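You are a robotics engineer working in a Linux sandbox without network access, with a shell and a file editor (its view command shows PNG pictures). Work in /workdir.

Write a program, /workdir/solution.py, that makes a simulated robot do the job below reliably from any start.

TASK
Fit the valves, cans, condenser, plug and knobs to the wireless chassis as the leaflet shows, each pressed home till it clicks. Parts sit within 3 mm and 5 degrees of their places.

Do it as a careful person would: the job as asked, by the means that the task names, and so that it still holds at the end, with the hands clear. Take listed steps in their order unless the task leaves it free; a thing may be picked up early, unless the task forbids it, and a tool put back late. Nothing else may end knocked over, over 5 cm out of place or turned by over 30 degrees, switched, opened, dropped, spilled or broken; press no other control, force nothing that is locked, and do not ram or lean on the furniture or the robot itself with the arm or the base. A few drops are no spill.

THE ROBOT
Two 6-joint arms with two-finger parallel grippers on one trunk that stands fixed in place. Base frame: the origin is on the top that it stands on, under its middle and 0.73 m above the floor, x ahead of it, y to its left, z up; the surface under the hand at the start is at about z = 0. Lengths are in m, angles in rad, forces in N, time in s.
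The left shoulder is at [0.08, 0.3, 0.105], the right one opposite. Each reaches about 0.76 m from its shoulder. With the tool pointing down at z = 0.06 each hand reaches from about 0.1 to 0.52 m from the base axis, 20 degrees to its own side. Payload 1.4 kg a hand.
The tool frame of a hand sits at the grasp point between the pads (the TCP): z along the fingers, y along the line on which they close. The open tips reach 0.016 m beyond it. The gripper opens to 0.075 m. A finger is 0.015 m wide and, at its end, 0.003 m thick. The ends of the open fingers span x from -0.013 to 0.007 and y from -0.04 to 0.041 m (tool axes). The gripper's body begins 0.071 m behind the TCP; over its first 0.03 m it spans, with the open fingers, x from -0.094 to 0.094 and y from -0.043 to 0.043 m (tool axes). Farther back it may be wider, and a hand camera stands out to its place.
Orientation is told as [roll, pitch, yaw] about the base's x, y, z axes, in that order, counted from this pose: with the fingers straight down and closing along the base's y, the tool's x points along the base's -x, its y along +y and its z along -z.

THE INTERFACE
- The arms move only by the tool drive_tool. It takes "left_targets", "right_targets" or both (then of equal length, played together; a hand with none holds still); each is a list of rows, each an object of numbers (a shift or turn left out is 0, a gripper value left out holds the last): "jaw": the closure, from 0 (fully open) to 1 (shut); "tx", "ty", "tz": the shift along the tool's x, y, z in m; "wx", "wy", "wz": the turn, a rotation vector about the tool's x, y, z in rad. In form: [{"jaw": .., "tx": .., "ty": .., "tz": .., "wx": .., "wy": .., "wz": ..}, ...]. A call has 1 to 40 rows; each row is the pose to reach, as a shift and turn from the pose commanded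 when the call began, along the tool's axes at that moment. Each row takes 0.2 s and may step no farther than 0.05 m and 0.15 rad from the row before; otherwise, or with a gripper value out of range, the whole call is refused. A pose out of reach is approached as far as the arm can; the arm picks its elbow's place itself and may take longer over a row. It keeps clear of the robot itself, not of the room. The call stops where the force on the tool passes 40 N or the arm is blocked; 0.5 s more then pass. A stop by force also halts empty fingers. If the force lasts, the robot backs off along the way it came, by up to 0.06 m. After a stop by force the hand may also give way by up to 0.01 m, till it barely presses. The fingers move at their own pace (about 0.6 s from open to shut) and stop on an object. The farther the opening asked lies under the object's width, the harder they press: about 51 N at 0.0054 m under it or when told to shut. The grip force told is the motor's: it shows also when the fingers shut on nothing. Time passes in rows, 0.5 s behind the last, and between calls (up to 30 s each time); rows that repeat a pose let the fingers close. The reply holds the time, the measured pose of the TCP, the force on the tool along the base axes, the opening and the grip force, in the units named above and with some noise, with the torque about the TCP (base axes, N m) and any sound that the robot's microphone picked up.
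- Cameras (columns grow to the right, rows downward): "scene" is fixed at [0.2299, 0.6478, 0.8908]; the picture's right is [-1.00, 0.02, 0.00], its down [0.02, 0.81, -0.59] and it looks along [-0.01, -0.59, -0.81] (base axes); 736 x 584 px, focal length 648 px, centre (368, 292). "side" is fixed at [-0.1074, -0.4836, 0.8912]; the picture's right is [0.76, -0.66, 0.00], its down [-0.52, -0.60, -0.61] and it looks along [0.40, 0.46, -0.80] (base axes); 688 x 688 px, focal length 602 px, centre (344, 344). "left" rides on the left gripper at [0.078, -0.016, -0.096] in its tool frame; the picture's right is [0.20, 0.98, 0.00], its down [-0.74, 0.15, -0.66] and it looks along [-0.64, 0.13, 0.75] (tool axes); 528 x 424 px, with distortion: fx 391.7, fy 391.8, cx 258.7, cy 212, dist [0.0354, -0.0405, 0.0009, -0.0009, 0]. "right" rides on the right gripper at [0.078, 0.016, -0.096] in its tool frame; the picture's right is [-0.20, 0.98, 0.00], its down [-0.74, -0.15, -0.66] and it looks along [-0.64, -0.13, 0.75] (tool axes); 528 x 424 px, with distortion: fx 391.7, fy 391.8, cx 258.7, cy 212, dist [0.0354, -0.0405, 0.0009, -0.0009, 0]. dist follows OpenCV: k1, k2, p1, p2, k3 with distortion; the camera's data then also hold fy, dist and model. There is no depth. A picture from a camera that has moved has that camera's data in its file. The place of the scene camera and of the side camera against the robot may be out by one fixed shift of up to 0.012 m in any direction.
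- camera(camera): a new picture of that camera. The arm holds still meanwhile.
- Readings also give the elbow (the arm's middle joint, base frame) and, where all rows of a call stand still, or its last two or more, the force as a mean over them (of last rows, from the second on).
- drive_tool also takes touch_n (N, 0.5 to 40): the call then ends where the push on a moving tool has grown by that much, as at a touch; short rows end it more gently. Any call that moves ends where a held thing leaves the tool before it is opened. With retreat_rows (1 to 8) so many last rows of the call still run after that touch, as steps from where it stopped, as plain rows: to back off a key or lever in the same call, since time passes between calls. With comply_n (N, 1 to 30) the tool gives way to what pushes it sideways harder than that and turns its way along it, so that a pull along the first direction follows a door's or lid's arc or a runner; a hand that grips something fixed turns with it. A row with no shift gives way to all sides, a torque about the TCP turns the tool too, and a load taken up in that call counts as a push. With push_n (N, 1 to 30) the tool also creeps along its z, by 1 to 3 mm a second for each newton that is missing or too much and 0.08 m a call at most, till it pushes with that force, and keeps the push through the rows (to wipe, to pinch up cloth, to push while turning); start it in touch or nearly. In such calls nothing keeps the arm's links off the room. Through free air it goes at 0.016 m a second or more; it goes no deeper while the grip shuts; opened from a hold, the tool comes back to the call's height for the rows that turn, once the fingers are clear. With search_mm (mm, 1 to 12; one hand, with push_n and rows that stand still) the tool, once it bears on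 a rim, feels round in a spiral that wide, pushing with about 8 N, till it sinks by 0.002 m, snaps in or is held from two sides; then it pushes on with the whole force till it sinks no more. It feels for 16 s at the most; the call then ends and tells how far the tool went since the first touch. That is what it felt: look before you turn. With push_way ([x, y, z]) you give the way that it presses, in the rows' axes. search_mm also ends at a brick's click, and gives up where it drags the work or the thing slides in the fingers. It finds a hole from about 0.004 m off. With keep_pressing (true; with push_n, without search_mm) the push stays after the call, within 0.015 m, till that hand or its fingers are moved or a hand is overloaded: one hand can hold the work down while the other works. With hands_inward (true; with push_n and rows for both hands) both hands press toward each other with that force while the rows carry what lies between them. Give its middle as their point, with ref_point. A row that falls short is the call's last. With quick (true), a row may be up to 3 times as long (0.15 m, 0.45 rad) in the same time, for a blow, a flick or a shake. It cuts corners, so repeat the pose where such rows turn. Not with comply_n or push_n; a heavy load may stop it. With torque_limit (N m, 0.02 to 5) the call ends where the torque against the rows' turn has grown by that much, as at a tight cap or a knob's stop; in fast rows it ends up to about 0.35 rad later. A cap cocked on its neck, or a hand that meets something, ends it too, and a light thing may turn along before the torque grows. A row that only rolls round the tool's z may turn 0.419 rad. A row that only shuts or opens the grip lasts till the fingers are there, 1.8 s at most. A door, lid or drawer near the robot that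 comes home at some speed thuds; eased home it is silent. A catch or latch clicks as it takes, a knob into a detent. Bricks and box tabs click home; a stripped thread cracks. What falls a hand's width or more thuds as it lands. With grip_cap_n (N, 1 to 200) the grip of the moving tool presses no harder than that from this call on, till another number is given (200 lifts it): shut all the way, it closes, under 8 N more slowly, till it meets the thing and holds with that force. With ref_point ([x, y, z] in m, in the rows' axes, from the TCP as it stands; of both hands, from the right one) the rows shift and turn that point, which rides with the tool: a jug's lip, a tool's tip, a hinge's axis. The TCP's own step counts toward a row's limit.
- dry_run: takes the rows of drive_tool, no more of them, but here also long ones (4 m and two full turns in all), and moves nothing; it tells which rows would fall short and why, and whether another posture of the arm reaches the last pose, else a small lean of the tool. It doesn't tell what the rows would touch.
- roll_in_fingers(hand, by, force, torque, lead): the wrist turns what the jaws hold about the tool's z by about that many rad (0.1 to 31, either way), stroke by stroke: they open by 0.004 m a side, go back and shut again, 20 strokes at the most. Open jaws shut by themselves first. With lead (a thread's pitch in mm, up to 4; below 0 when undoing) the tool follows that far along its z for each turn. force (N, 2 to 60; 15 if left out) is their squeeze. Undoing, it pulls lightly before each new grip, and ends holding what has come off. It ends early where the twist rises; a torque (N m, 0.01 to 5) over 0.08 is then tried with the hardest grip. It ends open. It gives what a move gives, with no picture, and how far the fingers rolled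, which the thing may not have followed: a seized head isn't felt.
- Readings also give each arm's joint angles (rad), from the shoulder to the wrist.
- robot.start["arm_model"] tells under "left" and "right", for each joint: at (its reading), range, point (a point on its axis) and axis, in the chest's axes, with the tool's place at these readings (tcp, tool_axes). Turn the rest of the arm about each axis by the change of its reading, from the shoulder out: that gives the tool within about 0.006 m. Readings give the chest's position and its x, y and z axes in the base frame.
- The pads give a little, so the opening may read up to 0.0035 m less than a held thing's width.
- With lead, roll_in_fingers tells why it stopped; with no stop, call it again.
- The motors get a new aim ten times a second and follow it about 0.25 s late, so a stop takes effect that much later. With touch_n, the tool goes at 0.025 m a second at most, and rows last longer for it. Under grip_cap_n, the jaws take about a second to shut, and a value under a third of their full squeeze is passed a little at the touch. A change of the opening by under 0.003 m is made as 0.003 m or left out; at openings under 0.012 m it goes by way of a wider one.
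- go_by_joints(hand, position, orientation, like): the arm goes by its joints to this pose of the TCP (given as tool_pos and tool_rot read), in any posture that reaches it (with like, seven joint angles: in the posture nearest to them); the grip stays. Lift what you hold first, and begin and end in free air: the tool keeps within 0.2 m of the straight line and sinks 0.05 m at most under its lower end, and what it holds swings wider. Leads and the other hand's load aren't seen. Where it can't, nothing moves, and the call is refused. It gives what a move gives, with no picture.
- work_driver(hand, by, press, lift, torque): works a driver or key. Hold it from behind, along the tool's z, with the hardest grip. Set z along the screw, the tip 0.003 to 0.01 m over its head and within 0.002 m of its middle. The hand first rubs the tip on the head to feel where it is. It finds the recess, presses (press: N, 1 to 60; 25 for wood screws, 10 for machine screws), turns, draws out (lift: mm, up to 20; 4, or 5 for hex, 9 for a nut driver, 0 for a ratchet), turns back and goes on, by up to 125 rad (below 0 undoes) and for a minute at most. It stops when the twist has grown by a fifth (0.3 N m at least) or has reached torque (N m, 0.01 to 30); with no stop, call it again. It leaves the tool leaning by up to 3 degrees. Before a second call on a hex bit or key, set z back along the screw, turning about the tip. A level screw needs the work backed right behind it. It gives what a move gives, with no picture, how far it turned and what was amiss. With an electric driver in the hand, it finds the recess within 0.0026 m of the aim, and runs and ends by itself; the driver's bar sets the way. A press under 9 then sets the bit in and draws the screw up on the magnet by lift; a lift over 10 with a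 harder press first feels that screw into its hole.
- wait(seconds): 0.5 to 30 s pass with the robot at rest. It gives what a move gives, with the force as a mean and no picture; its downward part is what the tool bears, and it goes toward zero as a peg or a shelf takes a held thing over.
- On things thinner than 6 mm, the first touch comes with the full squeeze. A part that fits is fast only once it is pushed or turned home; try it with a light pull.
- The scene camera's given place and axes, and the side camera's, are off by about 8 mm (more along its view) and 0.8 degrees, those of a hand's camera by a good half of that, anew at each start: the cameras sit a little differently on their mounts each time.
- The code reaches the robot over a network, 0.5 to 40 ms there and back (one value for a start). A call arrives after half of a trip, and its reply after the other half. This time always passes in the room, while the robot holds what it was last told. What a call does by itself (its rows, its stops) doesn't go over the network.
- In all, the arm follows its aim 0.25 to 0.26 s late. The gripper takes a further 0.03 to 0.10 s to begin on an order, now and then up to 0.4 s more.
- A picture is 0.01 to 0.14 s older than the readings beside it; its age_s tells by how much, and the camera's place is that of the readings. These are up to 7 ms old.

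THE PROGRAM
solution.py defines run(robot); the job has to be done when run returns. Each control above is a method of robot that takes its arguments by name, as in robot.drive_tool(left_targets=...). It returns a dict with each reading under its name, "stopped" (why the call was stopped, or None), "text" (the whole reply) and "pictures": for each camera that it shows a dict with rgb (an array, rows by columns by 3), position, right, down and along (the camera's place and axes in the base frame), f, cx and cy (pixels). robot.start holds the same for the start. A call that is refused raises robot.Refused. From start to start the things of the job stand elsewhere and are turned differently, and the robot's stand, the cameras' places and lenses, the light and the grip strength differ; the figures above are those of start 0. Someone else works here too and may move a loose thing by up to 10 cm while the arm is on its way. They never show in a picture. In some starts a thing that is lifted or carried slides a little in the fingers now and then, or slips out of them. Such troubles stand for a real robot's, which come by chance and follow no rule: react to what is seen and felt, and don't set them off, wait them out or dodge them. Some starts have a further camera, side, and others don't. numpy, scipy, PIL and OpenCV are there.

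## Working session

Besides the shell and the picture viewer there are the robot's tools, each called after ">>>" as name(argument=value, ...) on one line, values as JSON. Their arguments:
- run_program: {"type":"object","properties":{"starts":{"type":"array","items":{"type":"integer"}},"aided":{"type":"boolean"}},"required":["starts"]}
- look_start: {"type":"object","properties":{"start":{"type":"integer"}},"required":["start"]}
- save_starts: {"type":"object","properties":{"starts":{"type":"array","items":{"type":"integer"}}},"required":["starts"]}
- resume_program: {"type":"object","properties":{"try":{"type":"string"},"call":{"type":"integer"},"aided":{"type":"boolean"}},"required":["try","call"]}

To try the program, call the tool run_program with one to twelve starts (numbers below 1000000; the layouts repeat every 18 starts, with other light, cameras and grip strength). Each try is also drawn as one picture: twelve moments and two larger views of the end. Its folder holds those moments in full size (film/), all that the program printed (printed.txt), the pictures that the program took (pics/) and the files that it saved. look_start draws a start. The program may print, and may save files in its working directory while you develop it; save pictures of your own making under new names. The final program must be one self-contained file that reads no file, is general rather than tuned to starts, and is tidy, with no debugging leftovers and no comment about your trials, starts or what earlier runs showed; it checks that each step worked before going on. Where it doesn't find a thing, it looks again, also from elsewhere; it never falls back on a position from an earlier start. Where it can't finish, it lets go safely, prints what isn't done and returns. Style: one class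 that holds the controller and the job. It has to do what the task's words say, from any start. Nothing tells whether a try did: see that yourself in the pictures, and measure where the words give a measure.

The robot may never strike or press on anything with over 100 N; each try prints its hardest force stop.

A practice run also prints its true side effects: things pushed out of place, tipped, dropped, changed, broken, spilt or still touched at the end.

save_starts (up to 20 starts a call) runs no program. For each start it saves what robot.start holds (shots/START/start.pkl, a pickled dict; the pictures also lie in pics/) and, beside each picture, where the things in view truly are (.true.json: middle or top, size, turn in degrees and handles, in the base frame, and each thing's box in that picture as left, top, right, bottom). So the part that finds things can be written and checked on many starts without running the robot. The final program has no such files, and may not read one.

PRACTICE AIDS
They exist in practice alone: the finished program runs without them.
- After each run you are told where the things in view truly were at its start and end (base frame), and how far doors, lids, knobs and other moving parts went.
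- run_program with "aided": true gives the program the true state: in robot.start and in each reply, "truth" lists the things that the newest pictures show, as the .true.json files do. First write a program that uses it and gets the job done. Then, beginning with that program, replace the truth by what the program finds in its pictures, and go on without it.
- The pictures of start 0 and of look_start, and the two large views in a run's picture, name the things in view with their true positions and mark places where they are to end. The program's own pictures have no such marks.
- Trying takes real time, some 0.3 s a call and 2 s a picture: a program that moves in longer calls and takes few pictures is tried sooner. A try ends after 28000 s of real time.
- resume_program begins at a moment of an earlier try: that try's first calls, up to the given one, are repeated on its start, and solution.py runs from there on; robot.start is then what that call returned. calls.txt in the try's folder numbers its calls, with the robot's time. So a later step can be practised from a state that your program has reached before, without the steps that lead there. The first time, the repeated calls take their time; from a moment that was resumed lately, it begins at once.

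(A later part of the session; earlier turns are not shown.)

```bash
cd /workdir && cat src/a_base.py src/b_xgrips.py
```

```text
"""Fits the cans, condenser, valves, plug and knobs to the wireless chassis, in the leaflet's order.

The chassis is a known shape, so each hand camera is calibrated on it, together with its arm. Parts
are found by colour and outline in several views. A lying part is passed from one hand to the other
to bring it upright. It is lined up with its place by eye, and pressed till it clicks.
"""
import functools
import itertools
from types import SimpleNamespace as Record

import cv2
import numpy as np
from scipy import ndimage
from scipy.optimize import least_squares
from scipy.sparse.csgraph import dijkstra
from scipy.spatial import ConvexHull
from scipy.spatial.distance import cdist
from scipy.spatial.transform import Rotation

MM = 0.001
SIDES = {"left": 1, "right": -1}
OTHER = {"left": "right", "right": "left"}
CORNERS = np.array(list(itertools.product((-1, 1), repeat=3)))


# ---- Poses are 4 x 4 matrices; these helpers take whole arrays of them ----

def shift(x=0.0, y=0.0, z=0.0):
    offset = np.stack(np.broadcast_arrays(x, y, z), -1)
    pose = np.tile(np.eye(4), offset.shape[:-1] + (1, 1))
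    pose[..., :3, 3] = offset
    return pose


def turn(axis, angle):
    i, j = {"x": (1, 2), "y": (2, 0), "z": (0, 1)}[axis]
    pose = np.tile(np.eye(4), np.shape(angle) + (1, 1))
    pose[..., i, i] = pose[..., j, j] = np.cos(angle)
    pose[..., j, i] = np.sin(angle)
    pose[..., i, j] = -np.sin(angle)
    return pose


def inverse(pose):
    result = np.zeros_like(pose)
    result[..., :3, :3] = np.swapaxes(pose[..., :3, :3], -1, -2)
    result[..., :3, 3:] = -result[..., :3, :3] @ pose[..., :3, 3:]
    result[..., 3, 3] = 1
    return result


def place(pose, points):
    return points @ np.swapaxes(pose[..., :3, :3], -1, -2) + pose[..., None, :3, 3]


def from_vector(vector):
    """The pose given by a shift and a rotation vector."""
    pose = shift(*np.moveaxis(vector[..., :3], -1, 0))
    pose[..., :3, :3] = Rotation.from_rotvec(vector[..., 3:]).as_matrix()
    return pose


def to_vector(pose):
    return np.concatenate([pose[..., :3, 3], Rotation.from_matrix(pose[..., :3, :3]).as_rotvec()], -1)


def along(axis):
    """A turn that takes z to this axis by the shortest way."""
    heading = np.arctan2(axis[..., 1], axis[..., 0])
    return turn("z", heading) @ turn("y", np.arccos(np.clip(axis[..., 2], -1, 1))) @ turn("z", -heading)


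def origin_of(pose):
    return shift(*np.moveaxis(pose[..., :3, 3], -1, 0))


def on_table(pose):
    return shift(*pose[:2, 3]) @ turn("z", np.arctan2(pose[1, 0], pose[0, 0]))


def camera_pose(picture):
    pose = shift(*picture["position"])
    pose[:3, :3] = Rotation.from_matrix(np.c_[picture["right"], picture["down"], picture["along"]]).as_matrix()
    return pose


def tool_reading(reply, hand):
    pose = shift(*reply[hand + "_tool_pos"])
    pose[:3, :3] = Rotation.from_euler("xyz", reply[hand + "_tool_rot"]).as_matrix()
    return pose @ turn("y", np.pi)


def grid(*axes):
    return [values.ravel() for values in np.meshgrid(*axes, indexing="ij")]


def norm(vectors):
    return np.linalg.norm(vectors, axis=-1)


def unit(vectors):
    return vectors / (norm(vectors)[..., None] + 1e-12)


def circle_of(count):
    return np.arange(count) * 2 * np.pi / count


# ---- The arms. Joints: swing, shoulder, elbow, wrist pitch, wrist yaw, roll ----

DOWN, UP = turn("y", np.pi), np.array([0, 0, 1.0])
UPPER_ARM, FOREARM, FOREARM_BEND, WRIST_LINK = 0.264, 0.25224, 0.24017, 0.0741
SHOULDER = np.array([0.02, 0.105])
WRIST_TO_TCP = shift(0.044, 0, 0.1662)
JOINT_LOW = np.array([-2.4, -1.53, 0.035, -1.536, -1.536, -2.059])
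JOINT_HIGH = np.array([2.4, 2.059, 3.054, 1.536, 1.536, 2.059])
FRICTION = np.array([7, 5.7, 6.5, 11.5, 11, 10]) * 1e-3  # rad by which a joint stops short
LOAD_FRICTION = np.array([0, 2.15, 2, 5, 6, 0]) * 1e-3   # and more for each N m that it bears
SCATTER = np.array([1.6, 2.1, 2.6, 3, 1.8, 1.8]) * 1e-3  # rad by which that varies
PLAY = np.array([3, 0.3, 0.5, 1, 1.3, 1.4]) * 1e-3       # rad by which a link trails its motor
STIFFNESS = np.array([80, 80, 80, 10, 10, 10.0])         # N m / rad
LEAD_LIMITS = np.array([0.165] * 3 + [0.195] * 3)        # rad by which an aim may lead before the arm counts as blocked
JOINT_REACH = np.array([0.42, 0.42, 0.4, 0.26, 0.19, 0.13])  # m that the gripper goes for a rad, at most
ERROR_SPREAD = np.array([16, 12, 12, 45, 30, 40, 4, 4, 5, 6, 5, 5, 4, 4, 4, 8, 15, 6]) * 1e-3
JOINT_SETS = np.array(list(itertools.product((0, 1), repeat=6)))
SIGHTING_POINT = shift(z=0.12)
BERTH, FAR = 0.02, 0.035                                 # the gap kept in free air; gaps are told up to FAR


def arm_base(hand):
    return shift(0.06, 0.3 * SIDES[hand], 0)


def rest_posture(hand):
    return np.array([0.45 * SIDES[hand], -0.3, 1.35, 1.3, 0, 0])


def arm_frames(joints):
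    """Frames of the upper arm, forearm, wrist link and tool, counted from the arm's base."""
    swing, shoulder, elbow, pitch, yaw, roll = np.moveaxis(joints, -1, 0)
    upper = turn("z", swing) @ shift(SHOULDER[0], 0, SHOULDER[1]) @ turn("y", shoulder)
    fore = upper @ shift(z=UPPER_ARM) @ turn("y", elbow - FOREARM_BEND)
    wrist = fore @ shift(z=FOREARM) @ turn("y", pitch + FOREARM_BEND) @ shift(z=WRIST_LINK)
    return upper, fore, wrist, wrist @ turn("x", -yaw) @ turn("z", roll) @ WRIST_TO_TCP


def probed(joints):
    """These joints, and then with each one turned a hundredth of a mrad farther."""
    return joints[..., None, :] + 1e-5 * np.eye(7, 6, -1)


def loads_on(joints):
    """The torque that each joint bears from the arm's weight."""
    _, fore, wrist, tool = arm_frames(probed(joints))
    energy = (9.8 * fore + 6.9 * wrist + 9.8 * tool @ shift(-0.03, 0, -0.11))[..., 2, 3]
    return (energy[..., 1:] - energy[..., :1]) / 1e-5


def solve_joints(tool):
    """Joints for a tool pose counted from the arm's base, and their distance from any limit."""
    wrist = tool @ inverse(WRIST_TO_TCP)
    swing = np.arctan2(wrist[..., 1, 3], wrist[..., 0, 3])
    wrist = turn("z", -swing) @ wrist
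    yaw = np.arcsin(np.clip(wrist[..., 1, 2], -1, 1))
    lean = np.pi + np.arctan2(-wrist[..., 0, 2], -wrist[..., 2, 2])
    rolled = turn("x", yaw) @ turn("y", -lean) @ wrist
    out = wrist[..., 0, 3] - WRIST_LINK * np.sin(lean) - SHOULDER[0]
    up = wrist[..., 2, 3] - WRIST_LINK * np.cos(lean) - SHOULDER[1]
    stretch = (out ** 2 + up ** 2 - UPPER_ARM ** 2 - FOREARM ** 2) / (2 * UPPER_ARM * FOREARM)
    bend = np.arccos(np.clip(stretch, -1, 1))
    shoulder = np.arctan2(out, up) - np.arctan2(FOREARM * np.sin(bend), UPPER_ARM + FOREARM * np.cos(bend))
    elbow = bend + FOREARM_BEND
    joints = np.stack([swing, shoulder, elbow, lean - shoulder - elbow, yaw,
                       np.arctan2(rolled[..., 1, 0], rolled[..., 0, 0])], -1)
    margin = np.minimum(joints - JOINT_LOW, JOINT_HIGH - joints).min(-1)
    return joints, np.minimum(margin, (bend - 0.35) / 2)


# ---- Shapes: convex pieces, each of one colour, and edges drawn on them. Sizes are given in mm ----

# Logarithms of a tone's red and blue against its green and of its lightness, then how far its
# strength, hue and lightness stray.
COLOURS = {
    "table": (-0.055, -0.05, -0.55, 0.012, 0.012, 0.2), "wood": (0.116, -0.168, -0.47, 0.032, 0.013, 0.2),
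    "deck": (0, -0.015, -0.45, 0.025, 0.013, 0.28), "paper": (0.01, -0.015, -0.2, 0.025, 0.013, 0.2),
    "steel": (0.01, -0.01, -0.4, 0.05, 0.014, 0.28), "glass": (0, -0.003, -0.43, 0.027, 0.013, 0.15),
    "grey": (0, 0.023, -0.5, 0.022, 0.013, 0.17), "black": (0.04, -0.015, -0.92, 0.05, 0.028, 0.2),
    "cream": (0.031, -0.09, -0.2, 0.032, 0.015, 0.16), "gold": (0.113, -0.45, -0.55, 0.085, 0.028, 0.2),
    "copper": (0.19, -0.214, -0.64, 0.065, 0.022, 0.19), "brown": (0.2, -0.11, -0.88, 0.085, 0.03, 0.25),
    "red": (0.47, -0.042, -0.6, 0.09, 0.035, 0.2), "green": (-0.33, -0.2, -0.62, 0.11, 0.035, 0.2),
    "blue": (-0.2, 0.25, -0.56, 0.08, 0.03, 0.2), "other": (0.1, -0.1, -0.6, 0.25, 0.2, 0.4),
}


def turned(profile, at=(0, 0), sides=32):
    """The corners of a piece of revolution, from its (radius, height) pairs."""
    angle = circle_of(sides)
    return MM * np.vstack([np.c_[at[0] + radius * np.cos(angle), at[1] + radius * np.sin(angle),
                                 np.full(sides, height)] for radius, height in profile])


def block(xs, ys, zs):
    return MM * np.array(list(itertools.product(xs, ys, zs)), float)


def bevelled(halves, bevel, height):
    """The corners of a block with bevelled edges, its middle at that height."""
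    return MM * (np.vstack([CORNERS * (halves - bevel * (1 - axis)) for axis in np.eye(3)]) + height * UP)


def ring_edge(radius, height, at=(0, 0), count=40):
    """Points on an edge, each with the edge's direction."""
    angle = circle_of(count)
    return np.c_[turned([(radius, height)], at, count), -np.sin(angle), np.cos(angle), np.zeros(count)]


def flat_edge(xs, ys, height, spacing):
    edges, corners = [], np.array([(xs[i], ys[j], height) for i, j in ((0, 0), (1, 0), (1, 1), (0, 1))], float)
    for start, end in zip(corners, np.roll(corners, -1, 0)):
        count = max(2, round(norm(end - start) / spacing))
        share = (np.arange(count)[:, None] + 0.8) / (count + 0.6)
        edges.append(np.c_[MM * (start + share * (end - start)), np.tile(unit(end - start), (count, 1))])
    return np.vstack(edges)


def piece(colour, corners, fillet=0, outlined=True):
    """Its faces tell what it hides; its box or cylinder, with rounded edges, tells what it touches."""
    low, high = corners.min(0), corners.max(0)
    faces = ConvexHull(corners[::2] if len(corners) >= 64 else corners).equations
    faces = faces[np.unique(np.round(faces * [20, 20, 20, 1000]), axis=0, return_index=True)[1]]
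    return Record(colour=list(COLOURS).index(colour), corners=corners, faces=faces, outlined=outlined,
                  round=len(corners) > 8 and np.ptp((high - low)[:2]) < MM,
                  centre=(low + high) / 2, half=(high - low) / 2, fillet=fillet * MM)


def make_shape(pieces, edges=(), **facts):
    corners = np.vstack([each.corners for each in pieces])
    low, high = corners.min(0), corners.max(0)
    facts.setdefault("round", False)
    return Record(pieces=pieces, edges=np.vstack(edges) if len(edges) else np.zeros((0, 6)),
                  bounds=Record(centre=(low + high) / 2, half=(high - low) / 2, round=False, fillet=0), **facts)


def with_part(shape, part_shape, pose):
    """A shape with a part fixed on it."""
    added = [piece(list(COLOURS)[each.colour], place(pose, each.corners), each.fillet / MM, outlined=False)
             for each in part_shape.pieces]
    return make_shape(shape.pieces + added, [shape.edges])


def gap_to(solid, points):
    """How far points lie outside a piece's box or cylinder."""
    offset = np.abs(points - solid.centre)
    if solid.round:
        beyond = np.stack([np.hypot(offset[..., 0], offset[..., 1]), offset[..., 2]], -1) - solid.half[1:]
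    else:
        beyond = offset - solid.half
    beyond += solid.fillet
    return norm(np.maximum(beyond, 0)) + np.minimum(beyond.max(-1), 0) - solid.fillet


def valve_shape(radius, length, base, bulb):
    dome = [(radius * np.cos(angle), length - radius * (1 - np.sin(angle))) for angle in np.radians([0, 40, 72, 89])]
    return make_shape([piece(base, turned([(11.2, 0), (12.9, 1.7), (12.9, 20)])),
                       piece(bulb, turned([(12, 20), (radius, 32.2)] + dome), fillet=0.8 * radius)],
                      length=length * MM, round=True, sides=[[(12.9, 0), (12.9, 20), (12.9, 22), (radius, 32.2)] + dome])


def knob_shape(radius, cap, colour):
    side = [(radius, 0), (radius, 16.6), (radius - 3, 19.8)]
    return make_shape([piece(colour, turned(side), fillet=2), piece("gold", turned([(cap, 17), (cap, 20.3)]), outlined=False)],
                      [ring_edge(cap, 20.1, count=24), ring_edge(*side[1]), ring_edge(*side[2])],
                      length=20 * MM, round=True, sides=[side])


def chassis_shape():
    pieces = [piece("deck", block((-150, 150), (-95, 95), (35, 40)), outlined=False),
              piece("black", block((-150, 150), (-95, 95), (0, 36)), outlined=False),
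              piece("black", block((75.3, 139.7), (46.6, 81.4), (40, 80))),
              piece("copper", block((91.5, 123.5), (39, 89), (48, 72))),
              piece("copper", block((98.2, 131.8), (-72.8, -55.2), (40, 50.7))),
              piece("steel", turned([(18.7, 40), (18.7, 50.7)], (25, 63)))]
    edges = [flat_edge((-149.4, 149.4), (-94.6, 94.6), 40, 4.5), ring_edge(15.3, 50.7, (25, 63)),
             flat_edge((92.2, 122.8), (57.7, 70.3), 80, 2.5),
             ring_edge(1.9, 50.7, (107.5, -64), 8), ring_edge(1.9, 50.7, (122.5, -64), 8)]
    for x in (-120, -60, 0, 60, 120):
        pieces.append(piece("brown", turned([(17.5, 40), (17.5, 50.9)], (x, 0))))
        edges += [ring_edge(13.1, 50.9, (x, 0)), flat_edge((x - 15, x + 15), (-26, -20), 40, 2.5)]
    for x in (-115, -45):
        pieces += [piece("copper", turned([(15.9, 40), (15.9, 44.4)], (x, 63))),
                   piece("copper", turned([(6.5, 44.4), (6.5, 75.4)], (x, 63), 16))]
        pieces += [piece("copper", turned([(7, z - 2.5), (9, z), (7, z + 2.5)], (x, 63), 16)) for z in (56.6, 70.6)]
    for x in (-110, -35, 40):
        pieces += [piece("gold", turned([(6.9, 40), (6.9, 45.8)], (x, -64), 16)),
                   piece("steel", turned([(2.9, 45.8), (2.9, 58.5)], (x, -64), 12))]
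    return make_shape(pieces, edges)


def board_shape(half_width, fittings, edges=()):
    board = piece("wood", block((-half_width, half_width), (-110, 110), (0, 10)), outlined=False)
    return make_shape([board] + fittings, [flat_edge((-half_width, half_width), (-110, 110), 10, 4.5), *edges])


HOLDERS = [(-42, -75), (42, -75), (0, 0), (-42, 75), (42, 75)]
FIXTURES = {
    "chassis": chassis_shape(),
    "valve board": board_shape(80, [piece("wood", turned([(18, 10), (18, 19)], at)) for at in HOLDERS],
                               [ring_edge(14, 19, at) for at in HOLDERS]),
    "knob board": board_shape(95, [piece("copper", block((43.2, 76.8), (-8.8, 8.8), (10, 20.7)))]),
    "leaflet": make_shape([piece("paper", block((-211, 211), (0, 303), (-4, 0)), outlined=False),
                           piece("paper", np.vstack([block((-211, 211), (0, 303), [-4]), block((-211, 211), [100], [-175])]),
                                 outlined=False)], [flat_edge((-211, 211), (3, 303), 0, 6)]),
}
LEAFLET_SLOPE = np.radians(60)
LEAFLET_FOOT = make_shape([piece("paper", block((-211, 211), (5, 40), (-4, 0)))])
ARM_FOOT = make_shape([piece("black", block((-36, 36), (-100, 100), (0, 20))),
                       piece("black", turned([(45, 20), (45, 140)]), fillet=10)])
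CAMERA_POLE = make_shape([piece("black", turned([(55, 0), (55, 90)])), piece("black", turned([(30, 90), (30, 900)]))])

# sides: the (half width, height) pairs that the fingers meet, closing along the part's y and, if that differs, its x.
SHAPES = {
    "can": make_shape([piece("steel", turned([(19, 0), (19, 50), (17, 52)]))],
                      [ring_edge(16.2, 0), ring_edge(19, 50, count=80), ring_edge(17, 52, count=80), ring_edge(3.9, 52, count=20)],
                      length=52 * MM, round=True, sides=[[(19, 0), (19, 50), (17, 52)]]),
    "condenser": make_shape([piece("steel", turned([(14, 0), (15, 1), (15, 13.8)])),
                             piece("blue", turned([(15.1, 13.8), (15.1, 55.7)])),
                             piece("steel", turned([(15, 55.7), (15, 58.3), (13.6, 60)]))],
                            [ring_edge(15, 58.3, count=64), ring_edge(13.6, 60, count=64)],
                            length=60 * MM, round=True, sides=[[(15, 0), (15, 58.3), (13.6, 60)]]),
    "red valve": valve_shape(16, 78, "black", "red"),
    "gold valve": valve_shape(17, 86, "black", "gold"),
    "grey valve": valve_shape(15, 68, "black", "grey"),
    "slim glass valve": valve_shape(14.5, 88, "cream", "glass"),
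    "fat glass valve": valve_shape(20, 80, "green", "glass"),
    "plug": make_shape([piece("black", bevelled((6.7, 13.8, 9.8), 1, 20))]
                       + [piece("gold", turned([(1.2, 0), (1.9, 1.5), (1.9, 10)], (0, y), 12)) for y in (-7.5, 7.5)],
                       length=30 * MM, sides=[[(0, 9), (half, 10), (half, 30)] for half in (14, 7)]),
    "brown knob": knob_shape(13.5, 5.7, "brown"),
    "cream knob": knob_shape(19, 8.4, "cream"),
}

# How far over its seat a part's foot rests at most once it has entered, rests on the rim if it misses,
# and clears all of its place; and whether that rim is flat.
COIL, RING, SOCKET, SPINDLE = (3.3, 4.8, 36, False), (8, 11.2, 11.2, False), (9.3, 10, 10, True), (9, 12.8, 12.8, True)

# The leaflet's steps: the part, where its foot ends on the chassis, and what takes it.
STEPS = [Record(name=name, seat=shift(*MM * np.array(foot)) @ turn("z", np.pi / 2), rest=MM * rest, rim=MM * rim,
                clear=MM * clear, flat=flat) for name, foot, (rest, rim, clear, flat) in (
    ("can", (-115, 63, 40), COIL), ("can", (-45, 63, 40), COIL),
    ("condenser", (25, 63, 40), RING),
    ("red valve", (-120, 0, 42), SOCKET), ("gold valve", (-60, 0, 42), SOCKET), ("grey valve", (0, 0, 42), SOCKET),
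    ("slim glass valve", (60, 0, 42), SOCKET), ("fat glass valve", (120, 0, 42), SOCKET),
    ("plug", (115, -64, 41), SOCKET),
    ("brown knob", (-110, -64, 46), SPINDLE), ("cream knob", (-35, -64, 46), SPINDLE),
    ("brown knob", (40, -64, 46), SPINDLE))]

# ---- The gripper, in the tool's frame, and the arm's links ----

FULL_OPENING = 0.075
# Sections of a finger: (z, back x, front x, thickness).
FINGER = MM * np.array([(-68, -94, 18, 26), (-56, -93, 17, 26), (-47, -66, 15, 21), (-36, -48, 13, 16.5),
                        (-15, -29, 9, 9.5), (0, -17, 7, 6), (15.5, -4, 4, 3)])


def finger_section(z):
    return [np.interp(z, FINGER[:, 0], FINGER[:, column]) for column in (1, 2, 3)]


def finger_marks(heights, spacing):
    """Points over both fingers, closer together toward the tips: x, side, whether outside, thickness, z."""
    marks = []
    for z in MM * np.array(heights):
        back, front, thick = finger_section(z)
        xs = np.linspace(back, front, 2 + int((front - back) / MM / (spacing if z > -12 * MM else 2 * spacing)))
        marks += [(x, side, outside, thick, z) for x in xs for outside in (0, 1) for side in (-1, 1)]
    return np.array(marks).T


FINE_MARKS = finger_marks([15.5, 10, 4, -3, -11, -20, -30, -42, -56], 10)
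COARSE_MARKS = finger_marks([15.5, 0, -18, -38, -56], 20)


def finger_balls(opening, marks=COARSE_MARKS, swept=0.0):
    """The fingers at each opening, as balls of no size; their outsides lie farther out by what they sweep."""
    x, side, outside, thick, z = marks
    y = side * (np.asarray(opening)[..., None] / 2 + outside * (thick + swept))
    return np.stack(np.broadcast_arrays(x, y, z, 0.0), -1)


def finger_pieces(opening):
    return [piece("black", np.array([(x, side * (opening / 2 + y), z) for z, back, front, thick in FINGER[k:k + 2]
                                     for x in (back, front) for y in (0, thick)]))
            for side in (-1, 1) for k in range(len(FINGER) - 1)]


def palm_balls(hand):
    """Balls (x, y, z, radius) that fill the palm, its motors and the camera on its rod."""
    aside = -17 * SIDES[hand]
    balls = [(x, y, -73, 15) for x in np.linspace(-82, 6, 6) for y in np.linspace(-31, 31, 4)]
    balls += [(-44, 0, z, 32) for z in (-105, -130, -155, -175)] + [(-82, y, -98, 16) for y in (-20, 0, 20)]
    balls += [(x, aside * (x + 20) / 105, -112, 9) for x in (0, 15, 30, 45, 60)] + [(86, aside, -106, 21)]
    return MM * np.array(balls, float)


PALM = [piece("black", corners, fillet) for corners, fillet in (
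    (block((-97, 21), (-46, 46), (-88, -57)), 4), (turned([(33, -205), (33, -80)], (-44, 0)), 0),
    (block((-20, 105), (-34, 34), (-126, -88)), 10))]


def gap_to_gripper(balls, opening, swept):
    """The least gap between each set of balls, given in the tool's frame, and the gripper."""
    x, y, z, radius = np.moveaxis(balls, -1, 0)
    back, front, thick = finger_section(z)
    aside = np.abs(y) - opening[..., None] / 2
    beyond = np.stack([np.maximum(0.75 * (back - x), x - front), np.maximum(-aside, aside - thick - swept),
                       np.maximum(z - FINGER[-1, 0], FINGER[0, 0] - z)], -1)
    gaps = norm(np.maximum(beyond, 0)) + np.minimum(beyond.max(-1), 0)
    return (np.min([gaps] + [gap_to(each, balls[..., :3]) for each in PALM], 0) - radius).min(-1)


def part_balls(shape):
    return np.array([(*corner, 0) for each in shape.pieces for corner in each.corners[::4 if each.round else 1]])


def place_balls(pose, balls):
    centres = place(pose, balls[..., :3])
    return np.concatenate([centres, np.broadcast_to(balls[..., 3:], centres.shape[:-1] + (1,))], -1)


def gap_between(balls, others):
    """The least gap between two sets of balls, for each of a row of postures."""
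    apart = balls[..., :3] @ np.swapaxes(-2 * others[..., :3], -1, -2)
    apart += (balls[..., :3] ** 2).sum(-1)[..., None] + (others[..., :3] ** 2).sum(-1)[..., None, :]
    return (np.sqrt(np.maximum(apart, 0)) - balls[..., 3:] - others[..., None, :, 3]).min((-1, -2))


# Balls that fill the upper arm, forearm and wrist link, in their own frames.
LINK_BALLS = [MM * np.array(balls, float) for balls in (
    [(0, 0, z, 38) for z in range(0, 240, 34)] + [(0, 0, 264, 50)],
    [(x, 0, z, 36) for x, z in ((35, 25), (55, 55), (45, 90), (36, 125), (26, 160), (16, 195), (8, 225))]
    + [(0, y, 252, 36) for y in (-15, 15)],
    [(-x, 0, z, 38) for x, z in ((55, -5), (72, -5), (55, -25))])]


# ---- Grips. A grip is the tool's pose in the part's frame ----

SWEEP = 0.003        # the least that each finger stands off a part before it closes
APPROACH = 0.055     # the hand comes to a grip in a straight line from so far back
LIFT = 0.05
PASSING_COST, ASIDE_COST = 1.5, 6
GUESSED, SEEN, FELT = 0.003, 0.001, 0.0001             # how well a part's distance from the camera is known
TOUCH, PRESSES = 6, (11, 15, 18, 21, 24, 27, 30, 33)   # N
PULLS = (-8, -12, -15, -18, -21, -24)
CROOKED = np.radians(4.2)


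def tightness(gap, wanted, least):
    """A cost that grows as a gap falls under what is wanted, and has no end under the least."""
    return np.where(gap < least, np.inf, np.maximum(1 - gap / wanted, 0) ** 2)


def repeat_costs(hand, part, tools):
    """A cost for poses of the tool like those that have been tried with this part."""
    return sum(1.5 * np.exp(-(norm(to_vector(inverse(tool) @ tools) * np.repeat((1, 0.04), 3)) / 0.015) ** 2)
               for tried_hand, tool in part.tried if tried_hand == hand)


def batches(chosen):
    """The indices of the chosen ones, a thousand at a time."""
    indices = np.flatnonzero(chosen)
    return [indices[first:first + 1000] for first in range(0, len(indices), 1000)]


def judge_grips(shape, poses):
    """The opening of each grip, and a cost for how little of the part the pads hold."""
    heights = np.arange(0.5, shape.length / MM, 1.0)
    halves = MM * np.array([np.interp(heights, *np.transpose(side)[::-1]) for side in shape.sides])
    halves = halves[(np.abs(poses[:, 0, 1]) > 0.7) * (len(halves) - 1)]
    x, _, z = np.moveaxis(place(inverse(poses), MM * heights[:, None] * (0, 0, 1)), -1, 0)
    back, front, _ = finger_section(z)
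    inset = np.minimum(np.minimum(x - back, front - x), FINGER[-1, 0] - z)
    half = (halves * (inset > -0.002)).max(1)
    held = ((inset > 0.0015) & (x > -0.012) & (z > -0.018) & (halves > half[:, None] - 0.0005)).sum(1)
    palm = np.min([gap_to(each, place(inverse(poses), part_balls(shape)[:, :3])).min(-1) for each in PALM], 0)
    lengthwise = np.abs(poses[:, 2, 1]) > 0.7
    return (np.where(lengthwise, shape.length, 2 * half),
            np.where(lengthwise, 1.5, 2 * tightness(held * (half > 0), 18, 5)) + tightness(palm, 0.015, 0.006))


@functools.cache
def grips_of(name):
    """All sound grips of a part, but for its spin. Slant is the angle between tool and part, nought from the top."""
    shape = SHAPES[name]
    height, slant, depth, spin = grid(np.arange(0.002, shape.length, 0.003 if shape.length < 0.04 else 0.005),
                                      np.radians(np.arange(-180, 180, 10)), (0, -0.004, -0.008, -0.011),
                                      np.pi / 2 * np.arange(len(shape.sides)))
    poses = shift(z=height) @ turn("z", spin) @ DOWN @ turn("y", -slant) @ shift(z=depth)
    sound = np.isfinite(judge_grips(shape, poses)[1]) & ((np.abs(np.sin(slant)) > 0.4) | (depth == 0) | (shape.length < 0.04))
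    side, depth = grid((-1, 1), (0, -0.005, -0.01) if shape.round and shape.length < 0.065 else [])
    by_the_ends = shift(z=shape.length / 2) @ turn("x", side * np.pi / 2) @ shift(z=depth)
    return grip_table(shape, np.vstack([poses[sound], by_the_ends]))


def grip_table(shape, poses):
    widths, costs = judge_grips(shape, poses)
    slants = np.where(np.abs(poses[:, 2, 1]) > 0.7, np.pi, np.arctan2(-poses[:, 2, 0], -poses[:, 2, 2]))
    return Record(poses=poses, widths=widths, costs=costs, slants=slants)


def spins_of(shape, count):
    """Turns about a part's axis that leave it as it was."""
    return turn("z", circle_of(count if shape.round else 2))


def spread_out(grips, costs, count):
    """The cheapest grips that differ from each other."""
    marks, costs, chosen = place(grips.poses, np.array([(0, 0, 0), (0.02, 0, -0.03)])), costs.copy(), []
    while len(chosen) < count and np.isfinite(costs.min()):
        chosen.append(costs.argmin())
        apart = norm(marks - marks[chosen[-1]]).max(1)
        costs += np.where(apart < 0.003, np.inf, 0.5 * np.exp(-(apart / 0.012) ** 2))
    return np.array(chosen, int)


def gap_in_passing(giver, first, second, first_widths, second_widths):
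    """The least gap between two grippers with these poses in one frame."""
    gaps = []
    for hand, pose, own, other in ((giver, inverse(second) @ first, first_widths, second_widths),
                                   (OTHER[giver], inverse(first) @ second, second_widths, first_widths)):
        balls = [place_balls(pose, each) for each in (finger_balls(own, FINE_MARKS, SWEEP), palm_balls(hand)[::2])]
        gaps.append(gap_to_gripper(np.float32(np.concatenate(balls, -2)), np.float32(other), SWEEP))
    return np.minimum(*gaps)
```

```bash
cd /workdir && cat src/c_motion.py src/e_plan.py
```

```text
class Trouble(Exception):
    """A step didn't go as planned; the job looks round and tries again."""


class Assembler:
    """Drives both arms and does the job."""

    def __init__(self, robot):
        self.robot, self.random = robot, np.random.default_rng(0)
        self.arms = {hand: Record(
            joints=None, aim=None, aim_known=False, lag=np.zeros(6), friction=np.ones(6),
            mount=inverse(tool_reading(robot.start, hand)) @ camera_pose(robot.start["pictures"][hand]),
            errors=np.zeros(18), cast_odds=[], opening=FULL_OPENING, part=None, grip=None) for hand in SIDES}
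        self.stands = {hand: Record(shape=ARM_FOOT, pose=arm_base(hand)) for hand in SIDES}
        self.pole = Record(shape=CAMERA_POLE, pose=np.eye(4))
        self.fixtures = {name: Record(name=name, shape=shape, pose=None, hand=None) for name, shape in FIXTURES.items()}
        self.parts = [Record(name=step.name, shape=SHAPES[step.name], pose=None, last_seen=None, hand=None,
                             rating=0.0, votes=0.0, tried=[]) for step in STEPS]
        self.chassis, self.sightings, self.clutter, self.clicks = self.fixtures["chassis"], [], None, 0
        self.chassis_doubted, self.undone = False, list(STEPS)
        self.note(robot.start)

    # ---- Where the arms are. Errors: joint offsets, the camera's mount, the arm's stand ----

    def note(self, reply):
        self.reply = reply
        heard = str(reply.get("heard"))
        self.clicks += heard.count("snap") + heard.count("click") - heard.count("pop")
        for hand, arm in self.arms.items():
            arm.opening = reply[hand + "_opening"]
            self.note_pose(hand, tool_reading(reply, hand))

    def note_pose(self, hand, reading):
        arm, joints = self.arms[hand], solve_joints(inverse(arm_base(hand)) @ reading)[0]
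        if arm.joints is not None:
            moved = joints - arm.joints
            arm.lag = np.clip(arm.lag - moved * (np.abs(moved) > 0.0015), -PLAY, PLAY)
        arm.joints = joints
        if arm.part:
            arm.part.pose = self.tool(hand) @ inverse(arm.grip)

    def frames(self, hand, joints, errors=None):
        errors = self.arms[hand].errors if errors is None else errors
        base = arm_base(hand) @ from_vector(errors[12:])
        return [base @ frame for frame in arm_frames(joints + errors[:6])]

    def tool(self, hand):
        return self.frames(hand, self.arms[hand].joints + self.arms[hand].lag)[3]

    def camera(self, hand, joints, errors=None):
        errors = self.arms[hand].errors if errors is None else errors
        return self.frames(hand, joints, errors)[3] @ self.arms[hand].mount @ from_vector(errors[6:12])

    def joints_for(self, hand, tools):
        """The joints that put the tool there, and how far they stay from their limits."""
        errors = self.arms[hand].errors
        joints, margin = solve_joints(inverse(arm_base(hand) @ from_vector(errors[12:])) @ tools)
        joints = joints - errors[:6]
        return joints, np.minimum(margin, np.minimum(joints - JOINT_LOW, JOINT_HIGH - joints).min(-1))

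    # ---- Room ----

    def things(self, but=()):
        return [thing for thing in [*self.fixtures.values(), *self.parts]
                if thing.pose is not None and not thing.hand and not any(thing is other for other in but)]

    def gap_to_things(self, balls, things):
        """The least gap between each set of balls and the table or any of the things."""
        centres, radii = balls[..., :3].reshape(-1, 3), balls[..., 3].ravel()
        gaps = np.minimum(centres[:, 2] - radii, FAR)
        for thing in things:
            tall = place(thing.pose, thing.shape.bounds.centre + thing.shape.bounds.half * CORNERS)
            low, high = tall.min(0) - FAR - 0.04, tall.max(0) + FAR + 0.04
            near = np.flatnonzero((centres[:, 2] < high[2]) & (centres[:, 1] > low[1]) & (centres[:, 1] < high[1]))
            local = place(inverse(thing.pose), centres[near])
            close = gap_to(thing.shape.bounds, local) - radii[near] < gaps[near]
            near, local = near[close], local[close]
            for each in thing.shape.pieces if len(near) else ():
                gaps[near] = np.minimum(gaps[near], gap_to(each, local) - radii[near])
        return gaps.reshape(balls.shape[:-1]).min(-1)

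    def hand_balls(self, hand, opening=None):
        """The gripper in the tool's frame; as it is now, with what it holds, if no opening is given."""
        arm = self.arms[hand]
        balls = [finger_balls(arm.opening if opening is None else opening), palm_balls(hand)]
        if opening is None and arm.part:
            balls.append(place_balls(inverse(arm.grip), part_balls(arm.part.shape)))
        return np.vstack(balls)

    def arm_balls(self, hand, joints, hand_balls):
        return [place_balls(frame, balls) for frame, balls in zip(self.frames(hand, joints), LINK_BALLS + [hand_balls])]

    def own_room(self, hand, joints):
        """The gap between the gripper and the robot's body, less what the robot keeps free by itself."""
        upper, *_, gripper = self.arm_balls(hand, joints, self.hand_balls(hand, FULL_OPENING)[::2])
        gaps = [(gap_to(each, place(inverse(body.pose), gripper[..., :3])) - gripper[..., 3]).min(-1)
                for body in (self.stands[hand], self.pole) for each in body.shape.pieces]
        return np.min([gap_between(gripper, upper), *gaps], 0) - 0.012

    def room(self, hand, joints, hand_balls, things, other_joints=None):
        """The least gap that the arm leaves to the things, to itself and to the other arm, for each posture."""
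        upper, fore, wrist, gripper = self.arm_balls(hand, joints, hand_balls)
        moving = np.concatenate([upper[..., 4:, :], fore, wrist, gripper], -2)
        gap = self.gap_to_things(moving, things + [self.pole, self.stands[OTHER[hand]]])
        gap = np.min([gap, self.gap_to_things(gripper, [self.stands[hand]]), self.own_room(hand, joints)], 0)
        if other_joints is not None:
            other = np.vstack(self.arm_balls(OTHER[hand], other_joints, self.hand_balls(OTHER[hand])))
            middle = moving[..., :3].mean(-2)
            other = other[cdist(other[:, :3], middle.reshape(-1, 3)).min(1) < 0.45]
            if len(other):
                gap = np.minimum(gap, gap_between(moving, other))
        return gap

    def free_room(self, hand, joints):
        """The room for the arm as it is now. Till the table is surveyed, it keeps high and back."""
        balls = self.hand_balls(hand)
        gap = self.room(hand, joints, balls, self.things(), self.arms[OTHER[hand]].joints)
        x, y, z, radius = np.moveaxis(np.concatenate(self.arm_balls(hand, joints, balls)[1:], -2), -1, 0)
        if self.fixtures["leaflet"].pose is None:
            gap = np.minimum(gap, (0.87 * (0.44 - x) + 0.5 * z - radius).min(-1))
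        return np.minimum(gap, self.gap_to_clutter(np.stack([x, y, z, radius], -1)))

    def gap_to_clutter(self, balls):
        """The least gap between each set of balls and whatever else lies on the table."""
        if self.clutter is None:
            return (balls[..., 2] - balls[..., 3]).min(-1) - 0.1
        index = np.clip(np.round((balls[..., :3] - FIRST_CELL) / CELL), 0, np.subtract(CELLS, 1)).astype(int)
        outside = np.maximum(norm(balls[..., :3] - FIRST_CELL - CELL * index) - CELL, 0)
        gaps = self.clutter[tuple(np.moveaxis(index, -1, 0))]
        return (np.where(gaps > 0, np.hypot(gaps, outside), gaps + outside) - balls[..., 3]).min(-1)

    # ---- Moves ----

    def drive(self, hand, aims, opening=None, pace=1.0):
        """Leads the motors through these aims, in rows as short as they need to be."""
        arm, rows = self.arms[hand], []
        for start, end in zip([arm.aim, *aims], aims):
            tools = arm_frames(np.linspace(start, end, 9))[3]
            steps = to_vector(inverse(tools[:-1]) @ tools[1:])
            length = 8 * max(norm(steps[:, :3]).max() / 0.045, norm(steps[:, 3:]).max() / 0.135)
            rows += list(np.linspace(start, end, 2 + int(length / pace))[1:])
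        jaw = {} if opening is None else {"jaw": float(np.clip(1 - opening / FULL_OPENING, 0, 1))}
        for first in range(0, len(rows), 20):
            chunk = np.array(rows[first:first + 20])
            steps = to_vector(inverse(arm_frames(arm.aim)[3]) @ arm_frames(chunk)[3]).tolist()
            targets = [dict(zip(("tx", "ty", "tz", "wx", "wy", "wz"), step), **jaw) for step in steps]
            self.note(self.robot.drive_tool(**{hand + "_targets": targets}))
            arm.aim = chunk[-1]
            if self.reply["stopped"] or "out of reach" in self.reply["text"]:
                reason = self.reply["stopped"] or "a pose was out of reach"
                for each in (hand, OTHER[hand]):
                    self.reset_aim(each)
                raise Trouble(reason)
            if arm.part and arm.opening < 0.004:
                raise Trouble(f"the {arm.part.name} slipped out")

    def reset_aim(self, hand):
        """Rows count from the pose last commanded, which a stop leaves unknown; this commands a known one."""
        arm = self.arms[hand]
        arm.aim, arm.aim_known = arm.joints, False
        pose = arm_base(hand) @ arm_frames(arm.aim)[3]
        try:
            self.note(self.robot.go_by_joints(
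                hand=hand, position=pose[:3, 3].tolist(), like=self.reply[hand + "_joint angles"],
                orientation=Rotation.from_matrix(pose[:3, :3] @ DOWN[:3, :3]).as_euler("xyz").tolist()))
            arm.aim_known = not self.reply["stopped"]
        except self.robot.Refused:
            pass

    def route(self, hand, goal):
        """Postures that lead to the goal through free air, or None."""
        start = self.arms[hand].joints
        tight = self.free_room(hand, np.array([start, goal]))
        nodes, checked = np.array([start, goal]), {}
        for scatter in (0, 0.25, 0.5, 0.8):
            if scatter:
                ends = np.array([start, goal, (start + goal) / 2, rest_posture(hand)])
                extra = np.repeat(ends, 40, 0) + self.random.normal(0, scatter, (160, 6)) * (0.6, 0.6, 0.6, 1, 1, 1)
                extra = np.clip(extra, JOINT_LOW + 0.1, JOINT_HIGH - 0.08)
                extra = extra[solve_joints(arm_frames(extra)[3])[1] > 0.05]
                nodes = np.vstack([nodes, extra[self.free_room(hand, extra) > 1.5 * BERTH]])
            costs = cdist(nodes * JOINT_REACH, nodes * JOINT_REACH) + 0.02
            for (i, j), clear in checked.items():
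                costs[i, j] *= clear
            for _ in range(120):
                before = dijkstra(costs, indices=0, return_predecessors=True)[1]
                if before[1] < 0:
                    break
                chain = [1]
                while chain[0]:
                    chain.insert(0, before[chain[0]])
                for i, j in zip(chain, chain[1:]):
                    if (i, j) not in checked:
                        checked[i, j] = self.is_clear(hand, nodes[i], nodes[j], [start, goal], tight)
                    if not checked[i, j]:
                        costs[i, j] = 0
                        break
                else:
                    return nodes[chain[1:]]
        return None

    def is_clear(self, hand, start, end, ends, tight):
        """Whether a straight way keeps its berth; near ends that have less, it needs no more than they have."""
        way = np.linspace(start, end, 3 + int(np.abs(end - start) @ JOINT_REACH / 0.02))
        needed = np.minimum(tight, BERTH) - 0.002 + 0.1 * np.abs(way[:, None] - ends) @ JOINT_REACH
        return bool((self.free_room(hand, way) >= np.minimum(needed.min(1), BERTH)).all())

    def travel(self, hand, goal):
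        route = self.route(hand, goal)
        if route is None:
            raise Trouble(f"no free way for the {hand} arm")
        self.follow(hand, route)

    def follow(self, hand, route):
        """Goes along a route, easing into each of its postures."""
        arm, aims = self.arms[hand], []
        for start, end in zip([arm.joints, *route], route):
            lead = self.lead(hand, end, np.clip((end - start) / 0.02, -1, 1))
            last = max(0.0, 1 - 0.03 / (np.abs(end - start) @ JOINT_REACH + 1e-9))
            aims += [start + lead, start + last * (end - start) + lead, end + lead, end + lead]
        self.drive(hand, aims, pace=0.8)
        if not arm.aim_known:
            self.reset_aim(hand)

    def way_out(self, hand, tool, ways):
        """The nearest pose in free air that lies along one of these straight ways from a pose of the tool."""
        lengths = np.arange(0, 0.125, 0.01)
        tools = shift(*np.moveaxis(unit(np.array(ways))[:, None] * lengths[:, None], -1, 0)) @ tool
        joints, margin = self.joints_for(hand, tools)
        room = self.free_room(hand, joints)
        worth = np.minimum(room, BERTH + 0.004) + 2 * np.minimum.accumulate(np.minimum(room, BERTH), 1) - 0.01 * lengths
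        worth[:, 1:][np.minimum.accumulate(margin[:, 1:], 1) < 0.03] = -np.inf
        return tools.reshape(-1, 4, 4)[worth.argmax()]

    def approach(self, hand, tool, ways):
        """Travels to free air near a pose, then comes in along one of these ways out."""
        self.travel(hand, self.joints_for(hand, self.way_out(hand, tool, ways))[0])
        self.slide(hand, tool)

    def back_out(self, hand):
        """Draws the hand out into free air: at first upward if it holds a part, else backward."""
        back = -self.tool(hand)[:3, 2]
        for ways in ([UP if self.arms[hand].part else back], [UP, UP + back, back]):
            self.slide(hand, self.way_out(hand, self.tool(hand), ways))

    def park(self, hand):
        if np.abs(self.arms[hand].joints - rest_posture(hand)).max() > 0.06:
            self.travel(hand, rest_posture(hand))

    def lead(self, hand, joints, ways):
        """How far beyond these joints the motors must aim, for each to get there moving its way."""
        loads = loads_on(joints)
        return ways * (FRICTION + LOAD_FRICTION * np.abs(loads)) * self.arms[hand].friction + 0.0004 * loads

    def force_leads(self, hand, joints, grips):
        """How far beyond these joints the motors must aim, for each newton along x, y and z at a held part's foot."""
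        feet = (self.frames(hand, probed(joints))[3] @ inverse(grips)[..., None, :, :])[..., :3, 3]
        return (feet[..., 1:, :] - feet[..., :1, :]) / 1e-5 / STIFFNESS[:, None]

    def press_lead(self, hand, force):
        """The lead that presses the held part down, and as little aside as the wrist's strength allows."""
        leads = self.force_leads(hand, self.arms[hand].joints, self.arms[hand].grip)
        excess = (-force * leads[:, 2] - np.clip(-force * leads[:, 2], -LEAD_LIMITS, LEAD_LIMITS))[3:5]
        return leads @ np.r_[np.clip(np.linalg.pinv(leads[3:5, :2]) @ -excess, -5, 5), -force]

    def steps_to(self, hand, tool):
        """Joint steps to a near pose. Each joint that moves lands a little off, so no more move than is worth it."""
        arm = self.arms[hand]
        points = self.frames(hand, probed(arm.joints))[3] @ (inverse(arm.grip) if arm.part else np.eye(4))
        slopes = (to_vector(inverse(points[0]) @ points[1:]) / 1e-5 * (1, 1, 0.5, 0.06, 0.06, 0.04)).T
        miss = slopes @ (self.joints_for(hand, tool)[0] - arm.joints - arm.lag)
        steps = JOINT_SETS * (np.linalg.pinv(slopes * JOINT_SETS[:, None]) @ miss)
        return steps[np.argmin(norm(steps @ slopes.T - miss) ** 2 + JOINT_SETS @ (SCATTER * norm(slopes.T)) ** 2)]

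    def nudge(self, hand, steps=np.zeros(6), force=0.0):
        """Moves some joints a little and eases the others, pressing the held part down with that force."""
        arm, ways = self.arms[hand], np.sign(steps)
        goal = arm.joints + np.abs(ways) * arm.lag + steps + ways * PLAY
        aim = goal + self.lead(hand, goal, ways) + (self.press_lead(hand, force) if force else 0)
        self.drive(hand, [(arm.aim + aim) / 2, aim, aim], pace=0.4)
        return ways * (goal - arm.joints)

    def settle(self, hand, tool, within=0.001, tries=4, free=True):
        """Brings the tool, or the foot of the part in it, close to a near pose. In free air it learns the friction."""
        arm = self.arms[hand]
        point = inverse(arm.grip) if arm.part else np.eye(4)
        for _ in range(tries):
            miss, steps = to_vector(inverse(tool @ point) @ self.tool(hand) @ point), self.steps_to(hand, tool)
            if not steps.any() or norm(miss[:3] * (1, 1, 0.6)) < within and norm(miss[3:]) < 18 * within:
                return
            short = self.nudge(hand, steps)
            arm.friction = np.clip(arm.friction + 8 * free * np.clip(short, -0.005, 0.005), 0.4, 2.5)

    def slide(self, hand, tool, step=0.008):
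        """Moves the tool along a straight line."""
        start = self.tool(hand)
        way = to_vector(inverse(start) @ tool)
        length = max(norm(way[:3]), 0.15 * norm(way[3:]))
        if length < 0.003:
            return
        joints, margin = self.joints_for(hand, start @ from_vector(np.linspace(0, 1, 2 + int(length / step))[:, None] * way))
        if margin[1:].min() < min(margin[0], 0) - 0.005:
            raise Trouble("a straight move leaves the arm's reach")
        rate = np.clip(np.diff(joints, axis=0) / 0.0007, -1, 1)
        lead = self.lead(hand, joints[1:], rate) + rate * PLAY
        aims = [joints[0] + lead[0], *(joints[1:] + lead), joints[-1] + lead[-1]]
        self.drive(hand, np.clip(aims, JOINT_LOW - 0.03, JOINT_HIGH + 0.03))

    def set_jaws(self, hand, opening):
        self.drive(hand, [self.arms[hand].aim] * 4, opening)

    # ---- Planning: how to take a part, to pass it on and to put it in ----

    def path_costs(self, hand, paths, widths, things, costs, groups):
        """Adds to each cost that of leading the hand along a path which starts at a grip.

        Of each group of paths only the cheapest is kept.
        """
        joints, margin = self.joints_for(hand, paths)
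        costs = costs + 3 * tightness(margin.min(1), 0.2, 0.03)
        for steps, wanted in ((slice(0, 1), 0.0045), (slice(1, None), 0.008)):
            for some in batches(np.isfinite(costs)):
                fingers = place_balls(paths[some, steps], finger_balls(widths[some], FINE_MARKS, SWEEP)[:, None])
                costs[some] += 4 * tightness(self.gap_to_things(fingers, things).min(1), wanted, -SWEEP)
                costs[some] += np.clip(0.3 - self.gap_to_clutter(fingers[:, 0]) / 0.015, 0, 2)
        for some in batches(np.isfinite(costs)):
            gap = self.room(hand, joints[some][:, [0, -1]], palm_balls(hand), things, rest_posture(OTHER[hand]))
            costs[some] += 4 * tightness(gap.min(1), 0.018, 0.004)
            costs[some] += np.clip(0.3 - self.gap_to_clutter(place_balls(paths[some, 0], palm_balls(hand))) / 0.015, 0, 3)
        best = costs.reshape(groups, -1).argmin(1) + np.arange(groups) * (len(costs) // groups)
        return Record(costs=costs[best], tools=paths[best, 0], index=best)

    def pick_costs(self, hand, part, grips, but=()):
        """For each grip, the cheapest way to reach it where the part lies and to lift the part."""
        tools = (part.pose @ spins_of(part.shape, 24) @ grips.poses[:, None]).reshape(-1, 4, 4)
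        paths = np.stack([tools, tools @ shift(z=-0.006), tools @ shift(z=-0.02), shift(z=0.02) @ tools,
                          shift(z=LIFT) @ tools, tools @ shift(z=-APPROACH)], 1)
        each = len(tools) // len(grips.poses)
        costs = np.repeat(grips.costs, each) + 0.5 * tightness(-tools[:, 2, 2], 1, 0.45) + 4 * tools[:, 2, 1] ** 2
        costs[np.abs(tools[:, 2, 1]) > 0.6] = np.inf
        costs += repeat_costs(hand, part, tools)
        return self.path_costs(hand, paths, np.repeat(grips.widths, each), self.things(but=[part, *but]), costs,
                               len(grips.poses))

    def sight_gaps(self, hand, tools, part, step):
        """How far the things that stand on the chassis keep from the camera's line of sight to a seat."""
        eyes, foot = (tools @ self.arms[hand].mount)[:, None, :3, 3], (self.chassis.pose @ step.seat)[:3, 3] + step.rim * UP
        shares = np.broadcast_to(np.linspace(0.15, 0.7, 6)[:, None], (len(tools), 6, 1))
        cone = np.concatenate([eyes + shares * (foot - eyes), shares * part.shape.bounds.half[1]], -1)
        return self.gap_to_things(cone, [self.chassis])

    def put_costs(self, hand, part, grips, step):
        """For each grip, the cheapest way to lower the part to its seat in view, to press it home and to leave it."""
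        chassis, spins = self.chassis, spins_of(part.shape, 24)
        tools = (chassis.pose @ step.seat @ spins @ grips.poses[:, None]).reshape(-1, 4, 4)
        held = np.repeat(grips.poses, len(spins), 0)
        top = np.maximum(step.clear + 0.01, part.shape.length + 0.022 - held[:, 2, 3])
        paths = shift(z=np.c_[0 * top, 0 * top + 0.006, top / 2, top]) @ tools[:, None]
        costs = grips.costs + tightness(grips.slants + 0.8, 0.8, 0) + 4 * tightness(1.1 - grips.slants, 0.75, 0)
        costs = np.repeat(costs, len(spins)) + repeat_costs(hand, part, tools)
        joints, margin = self.joints_for(hand, tools)
        costs[margin < 0.03] = np.inf
        for some in batches(np.isfinite(costs)):
            seen = place(inverse(tools[some] @ self.arms[hand].mount) @ chassis.pose, chassis.shape.edges[::8, :3])
            seen = (np.abs(seen[..., 0]) < 0.62 * seen[..., 2]) & (np.abs(seen[..., 1] / seen[..., 2] + 0.22) < 0.28)
            leads = -self.force_leads(hand, joints[some], held[some])[..., 2]
            aims = joints[some] + np.clip(31 * leads, -LEAD_LIMITS, LEAD_LIMITS)
            costs[some] += 2 * tightness(seen.mean(1), 0.2, 0) + 6 * tightness(1 / np.abs(leads / LEAD_LIMITS).max(1) - 12, 20, 0)
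            costs[some] += 3 * tightness(self.own_room(hand, aims), 0.02, 0)
            costs[some] += 3.5 * tightness(self.sight_gaps(hand, tools[some], part, step) + 0.015, 0.03, -1).clip(0, 1)
            costs[some] += tightness(np.minimum(aims - JOINT_LOW, JOINT_HIGH - aims).min(1), 0.05, 0.02)
        return self.path_costs(hand, paths, np.repeat(grips.widths, len(spins)), self.things(but=[part]), costs,
                               len(grips.poses))

    def best_pass(self, giver, part, firsts, first_costs, seconds, second_costs):
        """The cheapest way to pass a part from one of the first grips to one of the second, or None."""
        spins = spins_of(part.shape, 12)
        i, j, k = grid(spread_out(firsts, first_costs, 24), spread_out(seconds, second_costs, 30), np.arange(len(spins)))
        first, second, costs = firsts.poses[i], spins[k] @ seconds.poses[j], first_costs[i] + second_costs[j]
        gaps, best = np.full(len(i), FAR), None
        totals = np.where((first[:, :3, 2] * second[:, :3, 2]).sum(1) < 0.6, costs, np.inf)
        for most, back_first, back_second in ((len(i), 0, 0), (600, 0, 0.012), (400, 0.012, 0), (300, 0, 0.03), (200, 0.03, 0)):
            totals[np.argsort(totals)[most:]] = np.inf
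            for some in batches(np.isfinite(totals)):
                gaps[some] = np.minimum(gaps[some], gap_in_passing(
                    giver, first[some] @ shift(z=-back_first), second[some] @ shift(z=-back_second),
                    firsts.widths[i[some]], seconds.widths[j[some]]))
                totals[some] = costs[some] + 4 * tightness(gaps[some], 0.011, 0.001)
        for n in np.argsort(totals)[:60]:
            if totals[n] < (best.cost - 0.2 if best else np.inf):
                meeting = self.meeting(giver, first[n], second[n])
                if meeting and (best is None or totals[n] + meeting.cost < best.cost):
                    best = Record(cost=totals[n] + meeting.cost, first=i[n], second=second[n], width=seconds.widths[j[n]],
                                  pose=meeting.pose)
        return best

    def meeting(self, giver, first, second, count=4000):
        """The best pose in the air for a part that both hands hold by these grips, or None."""
        poses = shift(*self.random.uniform((0.2, -0.18, 0.15), (0.44, 0.18, 0.32), (count, 3)).T)
        poses[:, :3, :3] = Rotation.from_quat(self.random.normal(size=(count, 4))).as_matrix()
        costs, postures, things = 3 * (poses[:, 2, 3] - 0.15), {}, self.things()
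        for hand, grip in ((giver, first), (OTHER[giver], second)):
            postures[hand], margin = self.joints_for(hand, poses[:, None] @ grip @ shift(z=[0, -APPROACH]))
            costs += 2 * tightness(margin.min(1), 0.25, 0.08) + 0.5 * np.maximum(np.abs(postures[hand][:, 0, 4]) - 1, 0)
        live = np.argsort(costs)[:min(30, np.isfinite(costs).sum())]
        if not len(live):
            return None
        links = {}
        for hand in SIDES:
            balls = self.hand_balls(hand, 0.05)
            costs[live] += 2 * tightness(self.room(hand, postures[hand][live], balls, things).min(1), FAR, BERTH)
            links[hand] = self.arm_balls(hand, postures[hand][live, 0], balls)
        for hand in SIDES:
            gap = gap_between(np.concatenate(links[hand][:3], -2), np.concatenate(links[OTHER[hand]], -2))
            costs[live] += 2 * tightness(gap, FAR, 0.012)
        best = live[costs[live].argmin()]
        return Record(cost=costs[best], pose=poses[best]) if np.isfinite(costs[best]) else None

    def plan(self, part, step=None):
        """The cheapest way on for a part that lies or is held: to its seat, to the other hand, or only aside."""
        grips = grips_of(part.name)
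        puts = functools.cache(lambda hand: self.put_costs(hand, part, grips, step))
        if part.hand:
            firsts = grip_table(part.shape, self.arms[part.hand].grip[None])
            firsts.costs[:] = np.minimum(firsts.costs, 2)
            picks = {part.hand: Record(costs=firsts.costs, tools=self.tool(part.hand)[None])}
        else:
            firsts, picks = grips, {hand: self.pick_costs(hand, part, grips) for hand in SIDES}
        plans = [Record(cost=pick.costs.min() + ASIDE_COST, hand=hand, first=pick.costs.argmin(), put=None, passing=None)
                 for hand, pick in picks.items()]
        hands = sorted((hand for hand in picks if step and np.isfinite(picks[hand].costs.min())),
                       key=lambda hand: picks[hand].costs.min())
        for hand in hands:
            put = self.put_costs(hand, part, firsts, step) if part.hand else puts(hand)
            costs = picks[hand].costs + put.costs
            plans.append(Record(cost=costs.min(), hand=hand, first=costs.argmin(), put=put.tools[costs.argmin()], passing=None))
        for hand in hands:
            if picks[hand].costs.min() + PASSING_COST < min(each.cost for each in plans):
                passing = self.best_pass(hand, part, firsts, picks[hand].costs, grips, puts(OTHER[hand]).costs + PASSING_COST)
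                if passing:
                    plans.append(Record(cost=passing.cost, hand=hand, first=passing.first, put=None, passing=passing))
        best = min(plans, key=lambda each: each.cost)
        best.tool, best.width = picks[best.hand].tools[best.first], firsts.widths[best.first]
        return best
```

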